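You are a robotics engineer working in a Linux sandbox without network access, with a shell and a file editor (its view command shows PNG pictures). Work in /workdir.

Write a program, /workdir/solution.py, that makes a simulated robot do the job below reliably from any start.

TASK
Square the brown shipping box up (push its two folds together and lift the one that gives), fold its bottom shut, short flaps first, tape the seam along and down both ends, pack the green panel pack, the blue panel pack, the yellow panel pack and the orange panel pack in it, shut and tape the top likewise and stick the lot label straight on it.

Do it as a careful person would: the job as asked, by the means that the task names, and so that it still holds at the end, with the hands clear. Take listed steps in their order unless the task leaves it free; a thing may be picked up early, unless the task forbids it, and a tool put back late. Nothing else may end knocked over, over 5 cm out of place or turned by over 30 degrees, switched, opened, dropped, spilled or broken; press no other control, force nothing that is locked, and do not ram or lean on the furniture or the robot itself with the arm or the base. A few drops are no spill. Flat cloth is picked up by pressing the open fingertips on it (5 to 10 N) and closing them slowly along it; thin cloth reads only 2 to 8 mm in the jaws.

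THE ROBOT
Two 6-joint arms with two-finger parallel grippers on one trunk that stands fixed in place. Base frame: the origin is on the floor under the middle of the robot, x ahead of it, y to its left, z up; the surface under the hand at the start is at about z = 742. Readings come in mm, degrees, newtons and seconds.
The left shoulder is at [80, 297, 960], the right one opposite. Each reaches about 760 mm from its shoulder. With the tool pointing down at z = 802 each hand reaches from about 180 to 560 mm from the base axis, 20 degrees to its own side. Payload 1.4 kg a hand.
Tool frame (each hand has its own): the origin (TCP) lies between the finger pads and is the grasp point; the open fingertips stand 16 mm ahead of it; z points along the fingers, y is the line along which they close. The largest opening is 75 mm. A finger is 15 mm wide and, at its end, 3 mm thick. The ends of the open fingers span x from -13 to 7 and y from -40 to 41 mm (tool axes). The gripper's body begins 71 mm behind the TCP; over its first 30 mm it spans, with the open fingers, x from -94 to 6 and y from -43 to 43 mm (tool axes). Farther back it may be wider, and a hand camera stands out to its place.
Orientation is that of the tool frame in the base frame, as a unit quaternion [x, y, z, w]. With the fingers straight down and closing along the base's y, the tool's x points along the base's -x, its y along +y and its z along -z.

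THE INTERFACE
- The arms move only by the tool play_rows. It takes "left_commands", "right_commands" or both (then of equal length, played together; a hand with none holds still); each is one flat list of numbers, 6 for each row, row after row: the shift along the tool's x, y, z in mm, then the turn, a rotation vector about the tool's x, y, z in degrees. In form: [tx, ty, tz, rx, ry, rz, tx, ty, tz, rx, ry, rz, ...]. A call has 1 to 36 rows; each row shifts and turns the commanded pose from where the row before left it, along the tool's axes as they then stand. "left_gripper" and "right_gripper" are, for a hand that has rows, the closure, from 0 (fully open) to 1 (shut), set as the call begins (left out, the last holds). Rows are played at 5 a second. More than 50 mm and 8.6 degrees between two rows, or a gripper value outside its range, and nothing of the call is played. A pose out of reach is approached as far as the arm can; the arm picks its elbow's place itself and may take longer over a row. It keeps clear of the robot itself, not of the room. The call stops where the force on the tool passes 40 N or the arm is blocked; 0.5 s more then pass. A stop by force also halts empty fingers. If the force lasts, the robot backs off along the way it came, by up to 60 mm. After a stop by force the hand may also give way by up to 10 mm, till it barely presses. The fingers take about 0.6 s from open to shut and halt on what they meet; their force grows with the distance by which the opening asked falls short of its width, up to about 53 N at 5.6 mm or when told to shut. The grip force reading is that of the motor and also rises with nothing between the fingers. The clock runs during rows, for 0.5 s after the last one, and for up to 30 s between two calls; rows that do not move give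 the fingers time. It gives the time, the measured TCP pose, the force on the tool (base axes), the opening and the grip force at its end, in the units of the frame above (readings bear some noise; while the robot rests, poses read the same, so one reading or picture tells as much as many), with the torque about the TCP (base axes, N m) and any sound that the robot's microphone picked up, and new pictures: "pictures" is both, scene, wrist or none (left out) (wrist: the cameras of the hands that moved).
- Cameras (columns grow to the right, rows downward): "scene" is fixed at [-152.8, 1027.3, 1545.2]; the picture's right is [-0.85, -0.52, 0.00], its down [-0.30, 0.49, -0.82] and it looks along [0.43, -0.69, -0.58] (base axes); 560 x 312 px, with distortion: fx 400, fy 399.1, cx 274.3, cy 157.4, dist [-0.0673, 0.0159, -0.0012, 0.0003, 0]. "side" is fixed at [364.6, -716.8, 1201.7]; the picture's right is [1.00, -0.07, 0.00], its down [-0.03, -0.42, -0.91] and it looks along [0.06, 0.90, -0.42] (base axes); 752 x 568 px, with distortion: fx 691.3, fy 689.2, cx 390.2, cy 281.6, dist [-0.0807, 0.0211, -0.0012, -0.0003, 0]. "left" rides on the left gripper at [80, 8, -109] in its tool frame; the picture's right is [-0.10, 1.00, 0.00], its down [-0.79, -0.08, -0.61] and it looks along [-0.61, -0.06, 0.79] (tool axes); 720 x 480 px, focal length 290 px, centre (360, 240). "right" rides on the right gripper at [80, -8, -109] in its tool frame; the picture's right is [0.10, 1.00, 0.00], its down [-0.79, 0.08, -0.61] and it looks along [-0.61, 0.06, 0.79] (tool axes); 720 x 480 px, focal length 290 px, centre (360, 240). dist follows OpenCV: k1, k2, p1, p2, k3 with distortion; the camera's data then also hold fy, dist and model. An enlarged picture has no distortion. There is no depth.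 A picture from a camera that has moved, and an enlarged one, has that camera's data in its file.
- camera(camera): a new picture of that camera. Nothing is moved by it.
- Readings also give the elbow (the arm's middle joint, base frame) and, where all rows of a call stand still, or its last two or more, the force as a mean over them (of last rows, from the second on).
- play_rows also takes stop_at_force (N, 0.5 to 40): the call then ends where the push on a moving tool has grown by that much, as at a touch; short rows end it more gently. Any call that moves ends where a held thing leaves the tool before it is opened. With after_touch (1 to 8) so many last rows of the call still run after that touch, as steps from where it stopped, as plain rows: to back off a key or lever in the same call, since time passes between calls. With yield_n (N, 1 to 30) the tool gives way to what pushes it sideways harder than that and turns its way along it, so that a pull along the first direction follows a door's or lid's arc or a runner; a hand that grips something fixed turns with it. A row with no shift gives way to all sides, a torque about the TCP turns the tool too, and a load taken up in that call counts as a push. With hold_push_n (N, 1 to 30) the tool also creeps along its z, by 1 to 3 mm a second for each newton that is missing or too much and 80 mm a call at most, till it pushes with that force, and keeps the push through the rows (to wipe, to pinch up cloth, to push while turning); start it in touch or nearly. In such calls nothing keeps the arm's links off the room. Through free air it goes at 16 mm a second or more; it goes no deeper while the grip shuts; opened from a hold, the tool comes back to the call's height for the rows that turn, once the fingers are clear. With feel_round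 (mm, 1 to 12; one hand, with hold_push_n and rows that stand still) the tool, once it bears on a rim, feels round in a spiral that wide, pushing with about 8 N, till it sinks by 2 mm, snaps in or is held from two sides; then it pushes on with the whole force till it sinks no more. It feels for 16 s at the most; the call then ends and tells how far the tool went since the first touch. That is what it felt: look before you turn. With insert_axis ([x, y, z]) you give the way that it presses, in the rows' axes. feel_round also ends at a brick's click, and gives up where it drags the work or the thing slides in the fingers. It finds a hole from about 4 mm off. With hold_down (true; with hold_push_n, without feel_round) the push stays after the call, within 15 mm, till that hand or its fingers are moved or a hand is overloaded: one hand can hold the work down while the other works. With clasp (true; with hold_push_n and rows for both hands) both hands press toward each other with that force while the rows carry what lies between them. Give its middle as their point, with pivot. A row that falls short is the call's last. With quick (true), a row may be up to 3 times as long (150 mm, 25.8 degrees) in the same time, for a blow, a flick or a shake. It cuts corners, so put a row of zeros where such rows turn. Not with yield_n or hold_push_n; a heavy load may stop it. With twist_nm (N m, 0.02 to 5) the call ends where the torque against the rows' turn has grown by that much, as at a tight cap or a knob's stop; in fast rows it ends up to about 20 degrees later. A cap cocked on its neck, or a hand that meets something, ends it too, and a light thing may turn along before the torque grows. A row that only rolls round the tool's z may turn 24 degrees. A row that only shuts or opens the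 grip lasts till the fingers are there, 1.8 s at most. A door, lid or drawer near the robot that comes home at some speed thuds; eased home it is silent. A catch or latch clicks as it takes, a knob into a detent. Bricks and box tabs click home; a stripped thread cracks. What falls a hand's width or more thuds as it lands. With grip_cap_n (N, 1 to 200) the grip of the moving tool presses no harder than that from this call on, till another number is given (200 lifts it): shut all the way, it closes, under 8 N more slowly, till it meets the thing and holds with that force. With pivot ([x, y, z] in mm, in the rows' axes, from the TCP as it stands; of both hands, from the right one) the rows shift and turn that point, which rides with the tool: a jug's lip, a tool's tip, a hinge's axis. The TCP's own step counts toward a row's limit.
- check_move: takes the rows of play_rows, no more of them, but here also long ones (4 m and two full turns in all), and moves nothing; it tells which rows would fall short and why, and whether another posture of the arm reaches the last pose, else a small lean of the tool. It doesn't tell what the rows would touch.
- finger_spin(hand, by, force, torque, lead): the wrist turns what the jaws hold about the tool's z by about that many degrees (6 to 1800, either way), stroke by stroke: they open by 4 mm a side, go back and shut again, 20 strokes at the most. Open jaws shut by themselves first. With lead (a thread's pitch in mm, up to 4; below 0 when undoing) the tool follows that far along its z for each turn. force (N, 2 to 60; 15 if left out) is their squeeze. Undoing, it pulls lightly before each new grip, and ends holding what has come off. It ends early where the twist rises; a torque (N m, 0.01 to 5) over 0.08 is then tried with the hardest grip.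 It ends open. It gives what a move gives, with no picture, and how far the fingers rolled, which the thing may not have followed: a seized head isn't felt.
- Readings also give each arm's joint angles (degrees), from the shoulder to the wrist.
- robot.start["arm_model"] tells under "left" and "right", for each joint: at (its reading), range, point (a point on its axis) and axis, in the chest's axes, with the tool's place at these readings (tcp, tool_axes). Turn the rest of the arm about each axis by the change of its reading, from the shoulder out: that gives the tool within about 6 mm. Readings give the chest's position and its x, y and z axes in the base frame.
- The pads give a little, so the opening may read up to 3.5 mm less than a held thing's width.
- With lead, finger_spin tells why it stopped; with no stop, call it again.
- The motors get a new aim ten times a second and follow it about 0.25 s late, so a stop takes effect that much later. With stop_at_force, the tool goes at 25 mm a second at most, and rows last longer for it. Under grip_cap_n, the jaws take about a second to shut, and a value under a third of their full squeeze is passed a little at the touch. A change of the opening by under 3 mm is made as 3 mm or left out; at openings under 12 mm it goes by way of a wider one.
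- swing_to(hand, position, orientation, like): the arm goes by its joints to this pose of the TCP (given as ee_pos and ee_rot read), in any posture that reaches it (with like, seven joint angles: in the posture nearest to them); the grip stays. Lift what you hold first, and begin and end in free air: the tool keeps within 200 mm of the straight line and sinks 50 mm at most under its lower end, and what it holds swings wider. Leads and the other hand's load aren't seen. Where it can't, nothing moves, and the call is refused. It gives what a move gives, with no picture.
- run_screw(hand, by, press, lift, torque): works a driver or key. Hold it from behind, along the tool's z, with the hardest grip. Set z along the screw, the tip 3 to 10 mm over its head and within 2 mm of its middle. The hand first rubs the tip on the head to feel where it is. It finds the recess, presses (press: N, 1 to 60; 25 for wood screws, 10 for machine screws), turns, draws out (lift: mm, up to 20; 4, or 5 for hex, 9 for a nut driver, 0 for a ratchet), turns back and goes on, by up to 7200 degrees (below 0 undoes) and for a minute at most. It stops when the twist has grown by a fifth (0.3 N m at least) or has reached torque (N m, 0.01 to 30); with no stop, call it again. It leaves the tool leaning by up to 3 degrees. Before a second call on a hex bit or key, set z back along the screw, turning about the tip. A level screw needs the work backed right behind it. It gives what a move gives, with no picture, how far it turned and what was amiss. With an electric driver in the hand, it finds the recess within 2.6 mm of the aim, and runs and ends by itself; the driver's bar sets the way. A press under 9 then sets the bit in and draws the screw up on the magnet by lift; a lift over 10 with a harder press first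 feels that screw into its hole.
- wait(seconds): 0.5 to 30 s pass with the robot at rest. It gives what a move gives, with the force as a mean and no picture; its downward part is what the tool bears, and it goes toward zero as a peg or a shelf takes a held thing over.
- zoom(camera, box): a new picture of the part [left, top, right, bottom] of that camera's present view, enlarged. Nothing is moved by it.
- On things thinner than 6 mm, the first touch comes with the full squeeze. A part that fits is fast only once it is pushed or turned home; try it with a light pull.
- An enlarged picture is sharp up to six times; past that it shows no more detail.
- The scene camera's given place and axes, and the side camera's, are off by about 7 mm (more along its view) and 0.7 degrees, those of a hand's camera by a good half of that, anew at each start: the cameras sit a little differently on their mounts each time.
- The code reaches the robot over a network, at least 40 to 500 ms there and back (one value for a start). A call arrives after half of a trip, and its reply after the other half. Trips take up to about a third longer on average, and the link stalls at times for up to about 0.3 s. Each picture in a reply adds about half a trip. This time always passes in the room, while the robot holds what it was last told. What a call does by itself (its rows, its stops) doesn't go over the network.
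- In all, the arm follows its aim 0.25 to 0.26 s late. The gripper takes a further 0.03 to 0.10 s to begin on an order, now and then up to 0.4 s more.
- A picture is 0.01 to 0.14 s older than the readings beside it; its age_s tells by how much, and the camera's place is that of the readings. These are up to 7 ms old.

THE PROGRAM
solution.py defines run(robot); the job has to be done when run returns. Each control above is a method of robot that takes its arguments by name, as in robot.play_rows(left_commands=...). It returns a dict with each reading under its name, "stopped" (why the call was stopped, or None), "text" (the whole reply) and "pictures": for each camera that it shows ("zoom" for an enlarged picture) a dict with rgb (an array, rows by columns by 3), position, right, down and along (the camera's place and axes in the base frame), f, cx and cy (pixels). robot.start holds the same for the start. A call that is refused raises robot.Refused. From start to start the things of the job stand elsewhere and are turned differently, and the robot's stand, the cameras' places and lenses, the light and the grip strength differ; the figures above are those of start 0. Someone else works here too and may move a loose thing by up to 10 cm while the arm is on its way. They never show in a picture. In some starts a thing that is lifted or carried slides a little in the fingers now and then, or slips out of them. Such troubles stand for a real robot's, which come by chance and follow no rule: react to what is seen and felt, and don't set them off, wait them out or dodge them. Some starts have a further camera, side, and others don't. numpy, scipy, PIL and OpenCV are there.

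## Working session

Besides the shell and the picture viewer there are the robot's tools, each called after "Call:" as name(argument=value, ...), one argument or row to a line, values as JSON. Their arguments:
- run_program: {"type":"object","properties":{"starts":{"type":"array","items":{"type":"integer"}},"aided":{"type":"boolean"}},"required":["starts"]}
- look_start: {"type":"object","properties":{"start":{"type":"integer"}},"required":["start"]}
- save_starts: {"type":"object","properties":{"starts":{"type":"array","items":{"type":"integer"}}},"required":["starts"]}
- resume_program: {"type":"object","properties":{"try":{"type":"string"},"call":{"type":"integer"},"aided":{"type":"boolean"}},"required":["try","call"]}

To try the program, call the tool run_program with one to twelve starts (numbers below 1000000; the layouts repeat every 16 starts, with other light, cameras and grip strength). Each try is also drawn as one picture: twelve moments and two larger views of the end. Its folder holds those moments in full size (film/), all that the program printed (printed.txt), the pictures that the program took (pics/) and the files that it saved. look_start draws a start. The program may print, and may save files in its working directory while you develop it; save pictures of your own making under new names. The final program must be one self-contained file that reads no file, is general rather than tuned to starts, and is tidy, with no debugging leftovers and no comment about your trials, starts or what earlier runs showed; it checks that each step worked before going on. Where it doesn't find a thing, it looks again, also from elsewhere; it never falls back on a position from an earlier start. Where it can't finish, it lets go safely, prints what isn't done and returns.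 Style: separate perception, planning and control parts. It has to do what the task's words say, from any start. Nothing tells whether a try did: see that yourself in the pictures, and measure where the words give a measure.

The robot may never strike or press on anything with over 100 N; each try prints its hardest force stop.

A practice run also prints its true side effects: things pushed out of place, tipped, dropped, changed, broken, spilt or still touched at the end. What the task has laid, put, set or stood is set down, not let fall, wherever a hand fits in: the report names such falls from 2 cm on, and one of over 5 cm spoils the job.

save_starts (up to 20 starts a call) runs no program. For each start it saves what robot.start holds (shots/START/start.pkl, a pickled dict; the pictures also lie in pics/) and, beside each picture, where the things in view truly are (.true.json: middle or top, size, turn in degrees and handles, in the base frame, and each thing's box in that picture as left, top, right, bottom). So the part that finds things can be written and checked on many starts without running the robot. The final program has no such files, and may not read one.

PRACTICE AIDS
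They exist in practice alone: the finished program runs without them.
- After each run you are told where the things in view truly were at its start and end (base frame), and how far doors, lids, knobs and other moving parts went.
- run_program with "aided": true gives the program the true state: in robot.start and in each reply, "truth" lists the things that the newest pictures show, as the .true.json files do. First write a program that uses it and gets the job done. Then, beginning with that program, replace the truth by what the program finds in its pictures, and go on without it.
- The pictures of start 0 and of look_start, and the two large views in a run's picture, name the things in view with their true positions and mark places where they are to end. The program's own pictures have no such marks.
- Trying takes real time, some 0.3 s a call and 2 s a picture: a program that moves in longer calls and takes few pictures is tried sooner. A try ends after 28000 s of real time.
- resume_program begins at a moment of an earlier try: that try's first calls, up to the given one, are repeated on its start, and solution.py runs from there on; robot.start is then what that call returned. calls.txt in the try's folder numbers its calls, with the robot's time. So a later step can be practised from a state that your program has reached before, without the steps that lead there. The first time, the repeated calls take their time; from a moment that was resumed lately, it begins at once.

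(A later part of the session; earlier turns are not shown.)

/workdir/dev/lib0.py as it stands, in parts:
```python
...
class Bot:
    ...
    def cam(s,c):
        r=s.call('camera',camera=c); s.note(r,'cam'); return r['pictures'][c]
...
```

View /workdir/view/m.png

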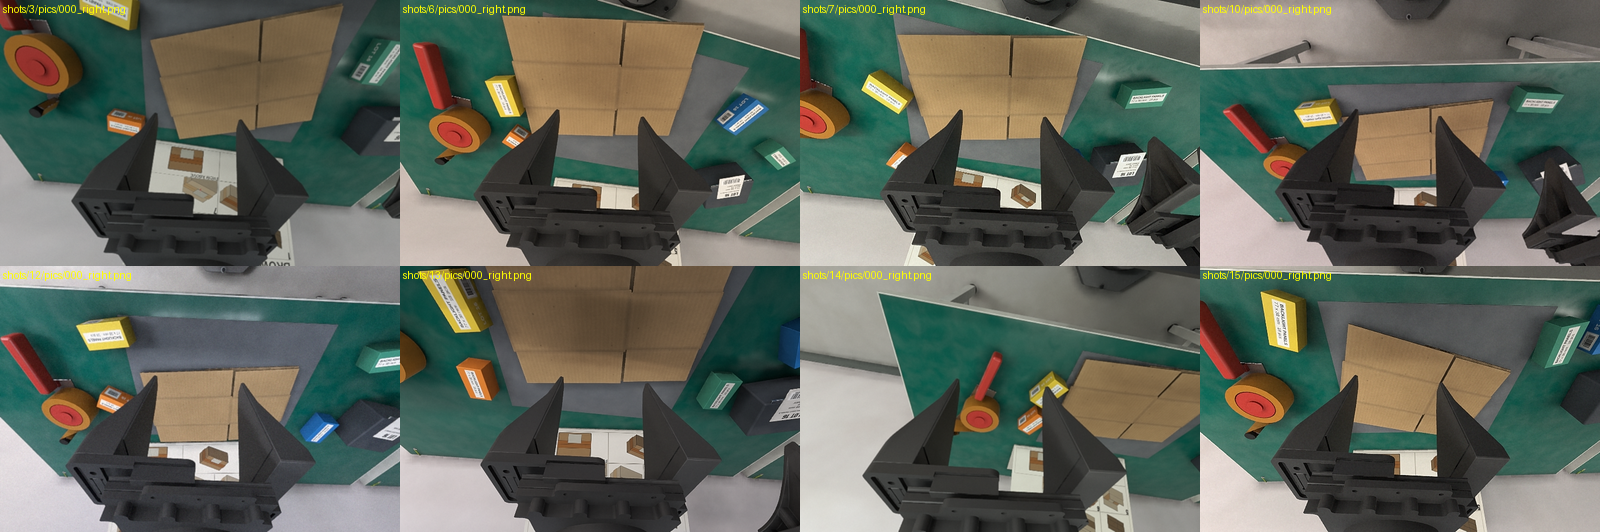

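```bash
cd /workdir; mkdir -p src; cat > src/10_geometry.py <<'EOF'
import itertools
import re

import cv2
import numpy as np
from scipy.spatial.transform import Rotation

# ======================================================================================
# Geometry (mm and degrees, base frame)
# ======================================================================================

EX, EY, EZ = np.eye(3)
HANDS = ('left', 'right')
SIDE = {'left': 1, 'right': -1}
TABLE_Z = 740.0
MAT_Z = 742.0


class Failure(Exception):
    """A step cannot be completed."""


def vec(*values):
    return np.array(values, float)


def unit(v):
    v = np.asarray(v, float)
    return v / np.linalg.norm(v)


def cosd(a):
    return np.cos(np.radians(a))


def sind(a):
    return np.sin(np.radians(a))


def wrap(angle, period=360.0):
    return (angle + period / 2) % period - period / 2


def heading(v):
    return float(np.degrees(np.arctan2(v[1], v[0])))


def level(angle):
    """Horizontal unit vector with this heading."""
    return vec(cosd(angle), sind(angle), 0)


def skew(v):
    """Cross-product matrix of one vector or of many."""
    v = np.asarray(v, float)
    m = np.zeros(v.shape + (3,))
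    m[..., 0, 1], m[..., 0, 2], m[..., 1, 2] = -v[..., 2], v[..., 1], -v[..., 0]
    return m - np.swapaxes(m, -1, -2)


def from_rotvec(v):
    return cv2.Rodrigues(np.radians(np.asarray(v, float)))[0]


def to_rotvec(R):
    return np.degrees(cv2.Rodrigues(np.ascontiguousarray(R))[0].ravel())


def turn(axis, angle):
    return from_rotvec(unit(axis) * angle)


def axes(z, x):
    """Rotation with this z axis and an x axis as near to x as can be."""
    z = unit(z)
    x = unit(np.asarray(x, float) - z * (z @ x))
    return np.column_stack([x, np.cross(z, x), z])


DOWN = axes(-EZ, -EX)


class Pose:
    """A rigid frame; `a @ b` composes frames or maps points."""

    def __init__(self, p=(0, 0, 0), R=np.eye(3)):
        self.p, self.R = np.array(p, float), np.array(R, float)

    def __matmul__(self, other):
        if isinstance(other, Pose):
            return Pose(self.p + self.R @ other.p, self.R @ other.R)
        return np.asarray(other, float) @ self.R.T + self.p

    def inv(self):
        return Pose(-self.R.T @ self.p, self.R.T)

    def moved(self, shift):
        return Pose(self.p + shift, self.R)

    def turned(self, axis, angle, about):
        R = turn(axis, angle)
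        return Pose(about + R @ (self.p - about), R @ self.R)

    def blend(self, other, part):
        return Pose(self.p + (other.p - self.p) * part, self.R @ from_rotvec(to_rotvec(self.R.T @ other.R) * part))

    def gap(self, other):
        """Distance and angle to another frame."""
        return np.linalg.norm(other.p - self.p), np.linalg.norm(to_rotvec(self.R.T @ other.R))


def flat_pose(centre, yaw):
    return Pose(centre, turn(EZ, yaw))


EOF
cat > src/20_arm.py <<'EOF'
# ======================================================================================
# Arm kinematics
# ======================================================================================

JOINT_RANGE = np.array([[-148, 173], [-88, 118], [2, 175], [-88, 88], [2, 178], [-118, 118]], float)
JOINT_FLEX = vec(0, .05, .03, .4, .6, .2)       # degrees per N m
JOINT_PLAY = vec(0, 0, 0, .1, .1, .06)          # degrees, taken up by gravity
UPPER_ARM, FOREARM, WRIST_LINK, HAND_LENGTH, HAND_OFFSET = 264.0, np.hypot(60, 245), 74.1, 166.25, 44.0
CAMERA_MOUNT = {
    'left': Pose((81.2, 9.15, -110.05), axes((-.6092, -.059, .7908), (-.0967, .9953, 0))),
    'right': Pose((80.1, -7.85, -109.2), axes((-.6091, .0602, .7908), (.098, .9952, 0)))}


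class Arm:
    """One arm: its nominal kinematics, and how far the real one departs from its readings."""

    def __init__(self, hand):
        self.hand, s = hand, SIDE[hand]
        self.side = s
        self.points = np.array([[60, 300 * s, 919.1], [80, 300 * s, 960], [80, 300 * s, 1224], [20, 300 * s, 1469],
                                [-19.5, 300 * s, 1543.1], [20, 264.8 * s, 1543.1]])
        self.axes = np.array([[0, 0, -s], [0, 1, 0], [0, 1, 0], [0, 1, 0], [-s, 0, 0], [0, 1, 0]], float)
        self.zero_tool = Pose((64, 133.8 * s, 1543.1), axes((0, -s, 0), EX))
        self.errors = np.zeros(15)      # joint offsets (6), base shift (3), camera shift (3), camera turn (3)

    def chain(self, q):
        """Nominal tool pose, and a point on and the direction of each joint's axis."""
        R, t, points, directions = np.eye(3), np.zeros(3), [], []
        for point, axis, angle in zip(self.points, self.axes, q):
            points.append(R @ point + t)
            directions.append(R @ axis)
            R = R @ from_rotvec(axis * angle)
            t = points[-1] - R @ point
        return Pose(t, R) @ self.zero_tool, np.array(points), np.array(directions)

    def forward(self, q):
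        return self.chain(q)[0]

    def inverse(self, pose):
        """Nominal joint angles (elbow up) and the margin to the nearest limit; below 0 is out of reach."""
        s = self.side
        wrist = pose.p - HAND_OFFSET * pose.R[:, 0] - HAND_LENGTH * pose.R[:, 2] - vec(60, 300 * s, 960)
        azimuth = heading(wrist)
        x, _, z = (turn(EZ, -azimuth) @ pose.R).T
        pitch = np.degrees(np.arctan2(z[0], z[2]))
        pitch += 360 * (pitch < -70)
        out = np.hypot(wrist[0], wrist[1]) - 20 - WRIST_LINK * sind(pitch)
        up = wrist[2] - WRIST_LINK * cosd(pitch)
        span = np.hypot(out, up)
        bend = np.arccos(np.clip((span ** 2 - UPPER_ARM ** 2 - FOREARM ** 2) / (2 * UPPER_ARM * FOREARM), -1, 1))
        shoulder = np.degrees(np.arctan2(out, up) - np.arctan2(FOREARM * np.sin(bend), UPPER_ARM + FOREARM * np.cos(bend)))
        elbow = np.degrees(bend + np.arctan2(60, 245))
        x0 = vec(cosd(pitch), 0, -sind(pitch))
        q = vec(-s * azimuth, shoulder, elbow, pitch - shoulder - elbow, np.degrees(np.arccos(np.clip(-s * z[1], -1, 1))),
                -s * np.degrees(np.arctan2(np.cross(x0, x) @ z, x0 @ x)))
        return q, min((q - JOINT_RANGE[:, 0]).min(), (JOINT_RANGE[:, 1] - q).min(), (UPPER_ARM + FOREARM - span) / 2)

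    def bend(self, q):
        """True minus read joint angles: offsets, and flex and play under the arm's own weight."""
        tool, points, directions = self.chain(q)
        wrist = tool @ (-HAND_OFFSET, 0, -HAND_LENGTH)
        centres = np.array([points[0], (points[1] + points[2]) / 2, (points[2] + points[3]) / 2, (points[3] + wrist) / 2,
                            wrist, tool @ (-36, 0, -91)])
        weights = vec(0, 12.2, 8.3, 4.5, 3.4, 4.9)
        lever = np.cumsum((weights[:, None] * centres)[::-1], 0)[::-1] - np.cumsum(weights[::-1])[::-1, None] * points
        torque = (lever[:, 0] * directions[:, 1] - lever[:, 1] * directions[:, 0]) / 1000
        return self.errors[:6] + JOINT_FLEX * torque + JOINT_PLAY * np.tanh(torque / .03)

    def correction(self, q):
        """The motion that takes anything read on the hand at these angles to its true place."""
        return self.forward(q + self.bend(q)).moved(self.errors[6:9]) @ self.forward(q).inv()

    def mount(self):
        nominal = CAMERA_MOUNT[self.hand]
        return Pose(nominal.p + self.errors[9:12], from_rotvec(self.errors[12:15]) @ nominal.R)

    def angles_for(self, pose):
        """Readings at which the tool truly has this pose, and their margin to the limits."""
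        q, margin = self.inverse(pose.moved(-self.errors[6:9]))
        q = q - self.bend(q)
        stretch = margin if q[2] < 45 and margin < 88 - abs(q[3] + self.errors[3]) - 1 else np.inf
        return q, min((q - JOINT_RANGE[:, 0]).min(), (JOINT_RANGE[:, 1] - q).min(), stretch)

    def command_for(self, pose):
        """The pose to ask for so that the tool truly comes to this one."""
        return self.correction(self.angles_for(pose)[0]).inv() @ pose


EOF
python3 - <<'EOF'
s=open('/workdir/src/20_arm.py').read()
s=s.replace('''        """Nominal joint angles (elbow up) and the margin to the nearest limit; below 0 is out of reach."""''','''        """Nominal joint angles (elbow up) and the arm's spare length; below 0 is out of reach."""''')
s=s.replace('''        return q, min((q - JOINT_RANGE[:, 0]).min(), (JOINT_RANGE[:, 1] - q).min(), (UPPER_ARM + FOREARM - span) / 2)''','''        return q, UPPER_ARM + FOREARM - span''')
s=s.replace('''        q, margin = self.inverse(pose.moved(-self.errors[6:9]))
        q = q - self.bend(q)
        stretch = margin if q[2] < 45 and margin < 88 - abs(q[3] + self.errors[3]) - 1 else np.inf
        return q, min((q - JOINT_RANGE[:, 0]).min(), (JOINT_RANGE[:, 1] - q).min(), stretch)''','''        q, spare = self.inverse(pose.moved(-self.errors[6:9]))
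        q = q - self.bend(q)
        return q, min((q - JOINT_RANGE[:, 0]).min(), (JOINT_RANGE[:, 1] - q).min(), spare / 2)''')
open('/workdir/src/20_arm.py','w').write(s)
EOF
cat > /tmp/t.py <<'EOF'
for f in ('10_geometry','20_arm'): exec(open(f'/workdir/src/{f}.py').read())
np.set_printoptions(precision=1,suppress=True,linewidth=150)
a=Arm('left'); rng=np.random.default_rng(0)
q=vec(20,30,70,40,70,50); print(a.inverse(a.forward(q)),a.bend(q)*10)
def jac(q,cam):
    out=[]
    for i in range(16):
        a.errors=np.zeros(15)
        if i<15: a.errors[i]=.1
        P=a.correction(q)@a.forward(q)
        out.append(P@a.mount() if cam else P)
    return np.column_stack([np.r_[o.p-out[-1].p,to_rotvec(o.R@out[-1].R.T)]/.1 for o in out[:-1]])
cands=[]
T=[vec(700,0,850),vec(600,-100,850),vec(450,-30,750)]
while len(cands)<700:
    q=rng.uniform([-25,-40,30,-60,30,-108],[60,70,150,84,150,108]).round()
    tool,pts,_=a.chain(q); cam=tool@CAMERA_MOUNT['left']
    body=np.vstack([tool@np.array([[0,0,16],[95,8,-109],[-94,50,-80],[-94,-50,-80]]),pts[3:]])
    if body[:,2].min()<900 or body[:,0].max()>480 or body[:,0].min()<190 or body[:,1].min()<70 or tool.R[2,2]>-.2: continue
    ok=0
    for t in T:
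        d=cam.inv()@t; u,v=360+290*d[0]/d[2],240+290*d[1]/d[2]
        ok+= d[2]>100 and 30<u<690 and 25<v<400 and (v<210 or abs(u-360)>70+(v-200)*1.5 or (abs(u-360)<55 and v<330)) and np.linalg.norm(d)<620
    if ok==3: cands.append((q,jac(q,True),tool,cam))
work=[jac(a.inverse(Pose((x,y,z),turn(EZ,yw)@turn(ax,t)@DOWN))[0],False) for x in(300,450) for y in(50,300) for z in(780,) for yw in(-70,0,70) for ax,t in((EX,0),(EX,-45),(EY,-45))]
Wk=sum(j.T@np.diag([1,1,1,9,9,9])@j for j in work)/len(work)
H=np.diag(1/np.r_[[.5]*3,[3]*3,15,8,6,[1.5]*3,[.3]*3]**2); N=np.diag(1/np.r_[[1.2]*3,[.15]*3]**2)
sel=[]
info=[c[1].T@N@c[1] for c in cands]
for k in range(10):
    i=min((i for i in range(len(cands)) if i not in sel),key=lambda i:np.trace(np.linalg.solve(H+info[i],Wk))); sel.append(i); H=H+info[i]
print(np.sqrt(np.trace(np.linalg.solve(H,Wk))))
cur=vec(10,5,95,75,90,10)
best=min((np.array(p) for p in (rng.permutation(sel) for _ in range(100000))),key=lambda p:np.abs(np.diff(np.array([cur]+[cands[i][0] for i in p]+[cur]),axis=0)).max(1).sum())
for i in best: print(cands[i][0].astype(int).tolist(),cands[i][2].p,cands[i][3].p,cands[i][2].R[:,2]*10)
EOF
python3 /tmp/t.py
```

```text
(array([20., 30., 70., 40., 70., 50.]), np.float64(60.90561528279272)) [ 0.   4.3  1.5  3.8  1.7 -0.5]
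1.4590725067315418
[-13, 28, 103, 62, 34, 67] [409.3 216.  951.5] [ 386.   263.4 1078. ] [ 0.6 -8.4 -5.4]
[16, -2, 77, 51, 75, 94] [ 434.8  103.7 1216.4] [ 319.8   84.2 1288.5] [ 6.8 -4.6 -5.7]
[-8, 4, 146, -31, 32, 90] [401.8 182.2 980.6] [ 280.3  215.9 1034.3] [ 5.8 -7.8 -2.6]
[48, -8, 136, 19, 137, 35] [335.1 150.5 925.6] [198.2 142.3 925.4] [ 7.9  2.1 -5.7]
[20, 4, 149, -50, 70, -72] [465.9 133.6 964. ] [431.5 266.3 965.2] [ 7.4 -6.3 -2.1]
[33, 2, 81, 84, 105, -105] [ 379.6  192.7 1097.9] [ 404.7  230.  1227.4] [ 3.2  1.  -9.4]
[-1, 23, 91, 74, 48, -100] [408.7 227.1 932.7] [433.4 359.4 958.5] [-0.9 -6.7 -7.4]
[-8, 27, 93, 83, 33, -80] [369.7 226.6 942.7] [342.8 360.9 936.9] [-0.9 -8.6 -5. ]
[18, 1, 120, 24, 81, -17] [406.7 173.4 928.3] [307.  257.6 970.1] [ 4.9 -3.2 -8.1]
[-24, 32, 86, 80, 64, 7] [360.7 348.8 925. ] [ 298.4  373.1 1044.7] [-0.8 -5.1 -8.5]
```

```bash
cd /workdir; cat > src/30_view.py <<'EOF'
# ======================================================================================
# Perception: pictures
# ======================================================================================


class View:
    """A hand camera's picture, placed where that camera truly was."""

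    def __init__(self, picture, arm, q, opening):
        self.rgb, self.arm, self.q, self.opening = picture['rgb'], arm, q, opening
        self.f, self.centre = picture['f'], vec(picture['cx'], picture['cy']) - .5
        self.read = Pose(picture['position'], axes(picture['along'], picture['right']))
        self.place()

    def place(self):
        """Applies the arm's present calibration."""
        self.tool = self.arm.correction(self.q) @ self.read @ CAMERA_MOUNT[self.arm.hand].inv()
        self.pose = self.tool @ self.arm.mount()

    def project(self, points):
        """Pixels and depths of points."""
        d = (np.asarray(points, float) - self.pose.p) @ self.pose.R
        return self.centre + self.f * d[..., :2] / np.maximum(d[..., 2:], 1), d[..., 2]

    def rays(self, pixels):
        xy = (np.asarray(pixels, float) - self.centre) / self.f
        d = np.concatenate([xy, np.ones_like(xy[..., :1])], -1) @ self.pose.R.T
        return d / np.linalg.norm(d, axis=-1, keepdims=True)

    def on_level(self, pixels, z):
        """Where the pixels' rays meet the level z."""
        d = self.rays(pixels)
        return self.pose.p + d * (z - self.pose.p[2]) / np.minimum(d[..., 2:], -1e-3)

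    def clear(self):
        """Mask of the pixels that the hand's own gripper does not cover."""
        mask = np.ones(self.rgb.shape[:2], np.uint8)
        half = self.opening / 2
        parts = [[(x, s * (half + y), z) for x, y, z in
                  ((11, -2, 19), (11, 7, 19), (-14, -2, 19), (-14, 7, 19), (-94, -2, -66), (9, -2, -66), (9, 26, -66), (-94, 26, -66))]
                 for s in (-1, 1)]
        parts.append([(x, y, z) for x in (-96, 10) for y in (-52, 52) for z in (-60, -125)])
        for part in parts:
            pixels = self.project(self.tool @ np.array(part))[0]
            cv2.fillConvexPoly(mask, cv2.convexHull(np.clip(pixels, -9000, 9000).astype(np.int32)), 0)
        return mask

    def sample(self, image, pixels, interpolation=cv2.INTER_LINEAR):
        return cv2.remap(image, pixels.astype(np.float32), None, interpolation)


EOF
cat > src/40_calibration.py <<'EOF'
# ======================================================================================
# Perception: calibrating the arms from their own pictures
# ======================================================================================

CALIBRATION_POSTURES = [[-24, 32, 86, 80, 64, 7], [18, 1, 120, 24, 81, -17], [-8, 27, 93, 83, 33, -80],
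                        [-1, 23, 91, 74, 48, -100], [33, 2, 81, 84, 105, -105], [20, 4, 149, -50, 70, -72],
                        [48, -8, 136, 19, 137, 35], [-8, 4, 146, -31, 32, 90], [16, -2, 77, 51, 75, 94],
                        [-13, 28, 103, 62, 34, 67]]
ERROR_SPREAD = np.r_[[.5] * 3, [3] * 3, 15, 8, 6, [2.5] * 3, [.3] * 3]
VIEW_SLACK = np.r_[[.6] * 3, [.1] * 3]
FINGERTIP_MARKS = np.array([[6.5, -39.3, 15.5], [6.5, 39.3, 15.5]])


def find_features(view):
    grey = cv2.cvtColor(view.rgb, cv2.COLOR_RGB2GRAY)
    keys, codes = cv2.SIFT_create(1500, contrastThreshold=.015).detectAndCompute(grey, view.clear() * 255)
    if codes is None:
        return np.zeros((0, 2)), np.zeros((0, 128), np.float32)
    return np.array([k.pt for k in keys]) - .25, np.sqrt(codes / codes.sum(1, keepdims=True))


def match_features(a, b, found_a, found_b, gate, ratio):
    """Index pairs of features that look alike and lie within `gate` radians of their epipolar planes."""
    normals = np.cross(b.pose.p - a.pose.p, a.rays(found_a[0]))
    normals /= np.linalg.norm(normals, axis=1, keepdims=True)
    likeness = found_a[1] @ found_b[1].T
    likeness[np.abs(normals @ b.rays(found_b[0]).T) > gate] = 0
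    best = likeness.argmax(1)
    two = np.sqrt(np.maximum(2 - 2 * np.partition(likeness, -2, axis=1)[:, -2:], 0))
    first = np.nonzero((two[:, 1] < np.minimum(ratio * two[:, 0], .55)) & (likeness.argmax(0)[best] == np.arange(len(best))))[0]
    second = best[first]
    if len(first) < 12:
        return []
    kept = cv2.findEssentialMat((found_a[0][first] - a.centre) / a.f, (found_b[0][second] - b.centre) / b.f,
                                np.eye(3), cv2.RANSAC, .999, 1.2 / a.f)[1]
    if kept is None or kept.sum() < 12:
        return []
    return list(zip(first[kept[:, 0] > 0], second[kept[:, 0] > 0]))


def build_tracks(views, found, gate, ratio):
    """Scene points, and their sightings as (view index, point index, pixel) arrays."""
    parent = {}

    def root(node):
        while parent.setdefault(node, node) != node:
            node = parent[node]
        return node

    for i, j in itertools.combinations(range(len(views)), 2):
        if min(len(found[i][0]), len(found[j][0])) > 12:
            for m, n in match_features(views[i], views[j], found[i], found[j], gate, ratio):
                parent[root((i, m))] = root((j, n))
    groups = {}
    for node in list(parent):
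        groups.setdefault(root(node), []).append(node)
    points, sightings = [], []
    for group in groups.values():
        if len(group) < 3 or len({i for i, _ in group}) < .8 * len(group):
            continue
        rays = np.array([views[i].rays(found[i][0][m]) for i, m in group])
        origins = np.array([views[i].pose.p for i, _ in group])
        across = np.eye(3) - rays[:, :, None] * rays[:, None, :]
        if np.linalg.eigvalsh(across.sum(0))[0] < .006 * len(group):
            continue
        point = np.linalg.solve(across.sum(0), np.einsum('nij,nj->i', across, origins))
        if ((point - origins) * rays).sum(1).min() > 80:
            sightings += [(i, len(points), *found[i][0][m]) for i, m in group]
            points.append(point)
    if len(points) < 40:
        raise Failure('the hand cameras see too little to calibrate the arms')
    sightings = np.array(sightings)
    return np.array(points), sightings[:, 0].astype(int), sightings[:, 1].astype(int), sightings[:, 2:]


def find_fingertips(views):
    """Pixels of the two open fingertips: they alone stay dark in all of one camera's views."""
    bright = np.percentile([v.rgb[170:270, 250:470].max(2) for v in views], 85, axis=0).astype(np.float32)
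    bright = cv2.resize(bright, None, fx=4, fy=4)
    dark = bright < (np.percentile(bright, 5) + np.median(bright)) / 2
    labels = cv2.connectedComponents(cv2.morphologyEx(dark.astype(np.uint8), cv2.MORPH_OPEN, np.ones((5, 5))))[1]
    tips = []
    for column in (274, 456):
        label = labels[-20, (column - 250) * 4]
        rows, columns = np.nonzero(labels == label)
        top = rows < rows.min() + 12
        if label == 0 or not 8 < top.sum() / 16 < 30:
            return None
        tips.append([250 + (columns[top].mean() + .5) / 4 - .5, 170 + rows.min() / 4 - .5])
    return np.array(tips)


def error_sensitivity(arm, q, camera=True):
    """How the camera (or the tool) shifts and turns with each of the arm's errors."""
    tool, points, directions = arm.chain(q + arm.bend(q))
    at = (tool @ arm.mount()).p if camera else tool.p
    J = np.zeros((6, 15))
    J[:3, :6], J[3:, :6] = np.radians(np.cross(directions, at - points)).T, directions.T
    J[:3, 6:9] = np.eye(3)
    if camera:
        J[:3, 9:12] = J[3:, 12:15] = tool.R
    return J


def arm_evidence(arm, view, tips):
    """Weighted residuals and Jacobian of what is known about one arm's errors apart from the scene."""
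    residuals, rows = [arm.errors / ERROR_SPREAD], [np.diag(1 / ERROR_SPREAD)]
    usual = Pose((380, 150 * arm.side, 800), DOWN)
    q = arm.inverse(usual)[0]
    residuals.append(((arm.correction(q) @ usual).p - usual.p) / 5)
    rows.append(error_sensitivity(arm, q, camera=False)[:3] / 5)
    if tips is not None:
        mount = arm.mount()
        for mark, pixel in zip(FINGERTIP_MARKS, tips):
            x, y, z = mount.inv() @ mark
            slope = view.f / z * np.array([[1, 0, -x / z], [0, 1, -y / z]]) @ mount.R.T
            residuals.append((view.centre + view.f * vec(x, y) / z - pixel) / .7)
            rows.append(np.hstack([np.zeros((2, 9)), -slope, np.radians(slope @ skew(mark - mount.p))]) / .7)
    return np.concatenate(residuals), np.vstack(rows)


def adjust_bundle(arms, views, tips, tracks, scales):
    """Fits the arms' errors and the scene points to the sightings; returns the points and pixel errors."""
    points, view_of, point_of, pixels = tracks
    size, slack = 30 + 6 * len(views), np.zeros((len(views), 6))
    for scale in scales:
        link = np.zeros((6 * len(views), size))
        for i, view in enumerate(views):
            view.place()
            view.pose = Pose(view.pose.p + slack[i, :3], from_rotvec(slack[i, 3:]) @ view.pose.R)
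            start = 15 * HANDS.index(view.arm.hand)
            link[6 * i:6 * i + 6, start:start + 15] = error_sensitivity(view.arm, view.q)
        link[:, 30:] = np.eye(6 * len(views))
        R = np.array([v.pose.R for v in views])[view_of]
        d = points[point_of] - np.array([v.pose.p for v in views])[view_of]
        local = np.einsum('nji,nj->ni', R, d)
        depth = np.maximum(local[:, 2:], 20)
        miss = views[0].centre + views[0].f * local[:, :2] / depth - pixels
        error = np.linalg.norm(miss, axis=1)
        weight = 2 / np.sqrt(1 + (error / scale) ** 2)
        by_point = np.concatenate([np.tile(np.eye(2), (len(d), 1, 1)), -(local[:, :2] / depth)[:, :, None]], 2)
        by_point = (views[0].f * weight / depth[:, 0])[:, None, None] * by_point @ R.transpose(0, 2, 1)
        by_view = np.concatenate([-by_point, np.radians(by_point @ skew(d))], 2)
        miss = (miss * weight[:, None])[:, :, None]
        Hp, gp = np.tile(1e-4 * np.eye(3), (len(points), 1, 1)), np.zeros((len(points), 3, 1))
        Hv, gv = np.zeros((len(views), 6, 6)), np.zeros((len(views), 6, 1))
        mixed = np.zeros((len(points), len(views), 6, 3))
        for total, index, left, right in ((Hp, point_of, by_point, by_point), (gp, point_of, by_point, miss),
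                                          (Hv, view_of, by_view, by_view), (gv, view_of, by_view, miss),
                                          (mixed, (point_of, view_of), by_view, by_point)):
            np.add.at(total, index, left.transpose(0, 2, 1) @ right)
        mixed = mixed.reshape(len(points), -1, 3)
        Hp_inverse = np.linalg.inv(Hp)
        reduced = mixed @ Hp_inverse
        H = -np.tensordot(reduced, mixed, ([0, 2], [0, 2]))
        for i in range(len(views)):
            H[6 * i:6 * i + 6, 6 * i:6 * i + 6] += Hv[i]
        H, g = link.T @ H @ link, link.T @ (gv.ravel() - (reduced @ gp).sum(0).ravel())
        firmness = np.tile(VIEW_SLACK ** -2, len(views))
        H[30:, 30:] += np.diag(firmness)
        g[30:] += firmness * slack.ravel()
        for k, hand in enumerate(HANDS):
            residual, J = arm_evidence(arms[hand], views[0], tips[hand])
            H[15 * k:15 * k + 15, 15 * k:15 * k + 15] += J.T @ J
            g[15 * k:15 * k + 15] += J.T @ residual
        step = -np.linalg.solve(H, g)
        points = points - (Hp_inverse @ (gp + mixed.transpose(0, 2, 1) @ (link @ step)[:, None]))[:, :, 0]
        for k, hand in enumerate(HANDS):
            arms[hand].errors += step[15 * k:15 * k + 15]
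        slack += step[30:].reshape(-1, 6)
    return points, error


def calibrate_arms(arms, views):
    """Finds both arms' errors from pictures of the still scene; returns its points and whether the fit is sound."""
    found = [find_features(v) for v in views]
    tips = {h: find_fingertips([v for v in views if v.arm.hand == h]) for h in HANDS}
    adjust_bundle(arms, views, tips, build_tracks(views, found, .25, .75), (30, 20, 10, 5, 3, 2, 1.5, 1, 1))
    tracks = build_tracks(views, found, .012, .85)
    points, error = adjust_bundle(arms, views, tips, tracks, (3, 2, 1, .7, .5, .5, .5, .5))
    good = error < 1.5
    per_view = np.bincount(tracks[1], good, len(views))
    for view in views:
        view.place()
    sound = all(sum(n > 25 for n, v in zip(per_view, views) if v.arm.hand == h) >= 7 for h in HANDS)
    return points[np.bincount(tracks[2], good) >= 3], sound


EOF
cat > /tmp/t.py <<'EOF'
import pickle,time,sys
for f in ('10_geometry','20_arm','30_view','40_calibration'): exec(open(f'/workdir/src/{f}.py').read())
np.set_printoptions(precision=2,suppress=True,linewidth=170)
run=sys.argv[1]
log=pickle.load(open(f'/workdir/runs/{run}/log.pkl','rb'))
for sub in (slice(0,None,2),slice(1,None,4),slice(3,None,4)):
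    arms={h:Arm(h) for h in HANDS}; views=[]
    for h in HANDS:
        views+=[View(e['pictures'][h],arms[h],np.array(e['read'][h+'_joint angles'])[[0,1,3,4,5,6]],75) for e in log if h in (e.get('pictures') or {})][sub]
    t=time.time(); P,ok=calibrate_arms(arms,views); print(len(views),len(P),ok,time.time()-t)
    for h in HANDS:
        tp=find_fingertips([v for v in views if v.arm.hand==h]); m=arms[h].mount(); r=np.c_[(tp-views[0].centre)/290.4,[1,1]]@m.R.T
        print('  ',arms[h].errors,(m.p+r*(15.5-m.p[2])/r[:,2:])[:,:2].ravel())
v=views[3];w=views[-3]; cv2.imwrite('/workdir/view/m.png',np.hstack([(x.rgb*(.5+.5*x.clear()[...,None])+(1-x.clear()[...,None])*[0,0,90]).astype('u1') for x in(v,w)])[...,::-1])
EOF
sed -i 's|/ .7)|/ TIP_SPREAD)|' src/40_calibration.py; sed -i 's/^FINGERTIP_MARKS.*/&\nTIP_SPREAD = 70/' src/40_calibration.py
(OMP_NUM_THREADS=1 python3 /tmp/t.py 007_start0 > /tmp/a 2>&1 & OMP_NUM_THREADS=1 python3 /tmp/t.py 007_start5 > /tmp/b 2>&1; wait; cat /tmp/a /tmp/b)
```

```text
44 512 True 77.55066204071045
   [  0.41  -0.23  -0.07  -4.66   1.24  -3.95 -17.77   0.48   4.    -1.3   -5.22   1.44  -0.39   0.32   0.19] [  6.3  -38.5    5.91  39.58]
   [ 0.46 -0.13 -0.35  3.17  1.71 -2.48 10.18  8.2  -2.22  3.74 -1.21  0.7   0.34  0.01  0.  ] [  6.29 -38.96   5.52  39.55]
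22 528 True 17.941739320755005
   [  0.41  -0.16  -0.11  -4.75   1.36  -3.97 -18.69   0.78   4.94  -0.79  -4.85   3.33  -0.28   0.3    0.18] [  7.96 -37.73   7.38  39.23]
Traceback (most recent call last):
  File "/tmp/t.py", line 12, in <module>
    tp=find_fingertips([v for v in views if v.arm.hand==h]); m=arms[h].mount(); r=np.c_[(tp-views[0].centre)/290.4,[1,1]]@m.R.T
                                                                                         ~~^~~~~~~~~~~~~~~~
TypeError: unsupported operand type(s) for -: 'NoneType' and 'float'
44 480 True 56.760337829589844
   [-0.14  0.11  0.16 -0.17 -0.46 -2.97  1.27  2.72  2.65  5.59 -2.88 -4.03 -0.    0.03  0.15] [  5.45 -40.08   6.35  39.17]
   [-0.16  0.22 -0.09  4.76 -1.11 -1.61 18.63  0.46 -0.99  1.28  0.05  1.62  0.02 -0.02 -0.04] [  7.47 -39.46   7.79  38.61]
22 396 True 10.980188369750977
   [-0.13  0.    0.14 -0.06 -0.54 -2.88  0.57  1.99  2.69  4.93 -2.85 -2.33 -0.04 -0.01  0.14] [  5.61 -39.46   6.63  38.9 ]
   [-0.16 -0.23  0.64  4.48 -1.08 -1.73 21.19  2.3  -1.53  0.02  0.48  0.45  0.08  0.03 -0.05] [  5.66 -39.44   5.89  39.35]
20 243 True 9.496111154556274
   [-0.11 -0.33  0.18 -0.04 -0.27 -2.98  1.05  3.04 -0.28  5.1  -2.98 -3.31 -0.05  0.03  0.15] [  5.44 -39.82   6.29  39.02]
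   [-0.11  0.32 -0.68  4.78 -0.89 -1.54 15.36 -0.7  -0.1   0.58  0.37  5.68 -0.13  0.1  -0.05] [  9.61 -37.73   9.82  37.68]
```

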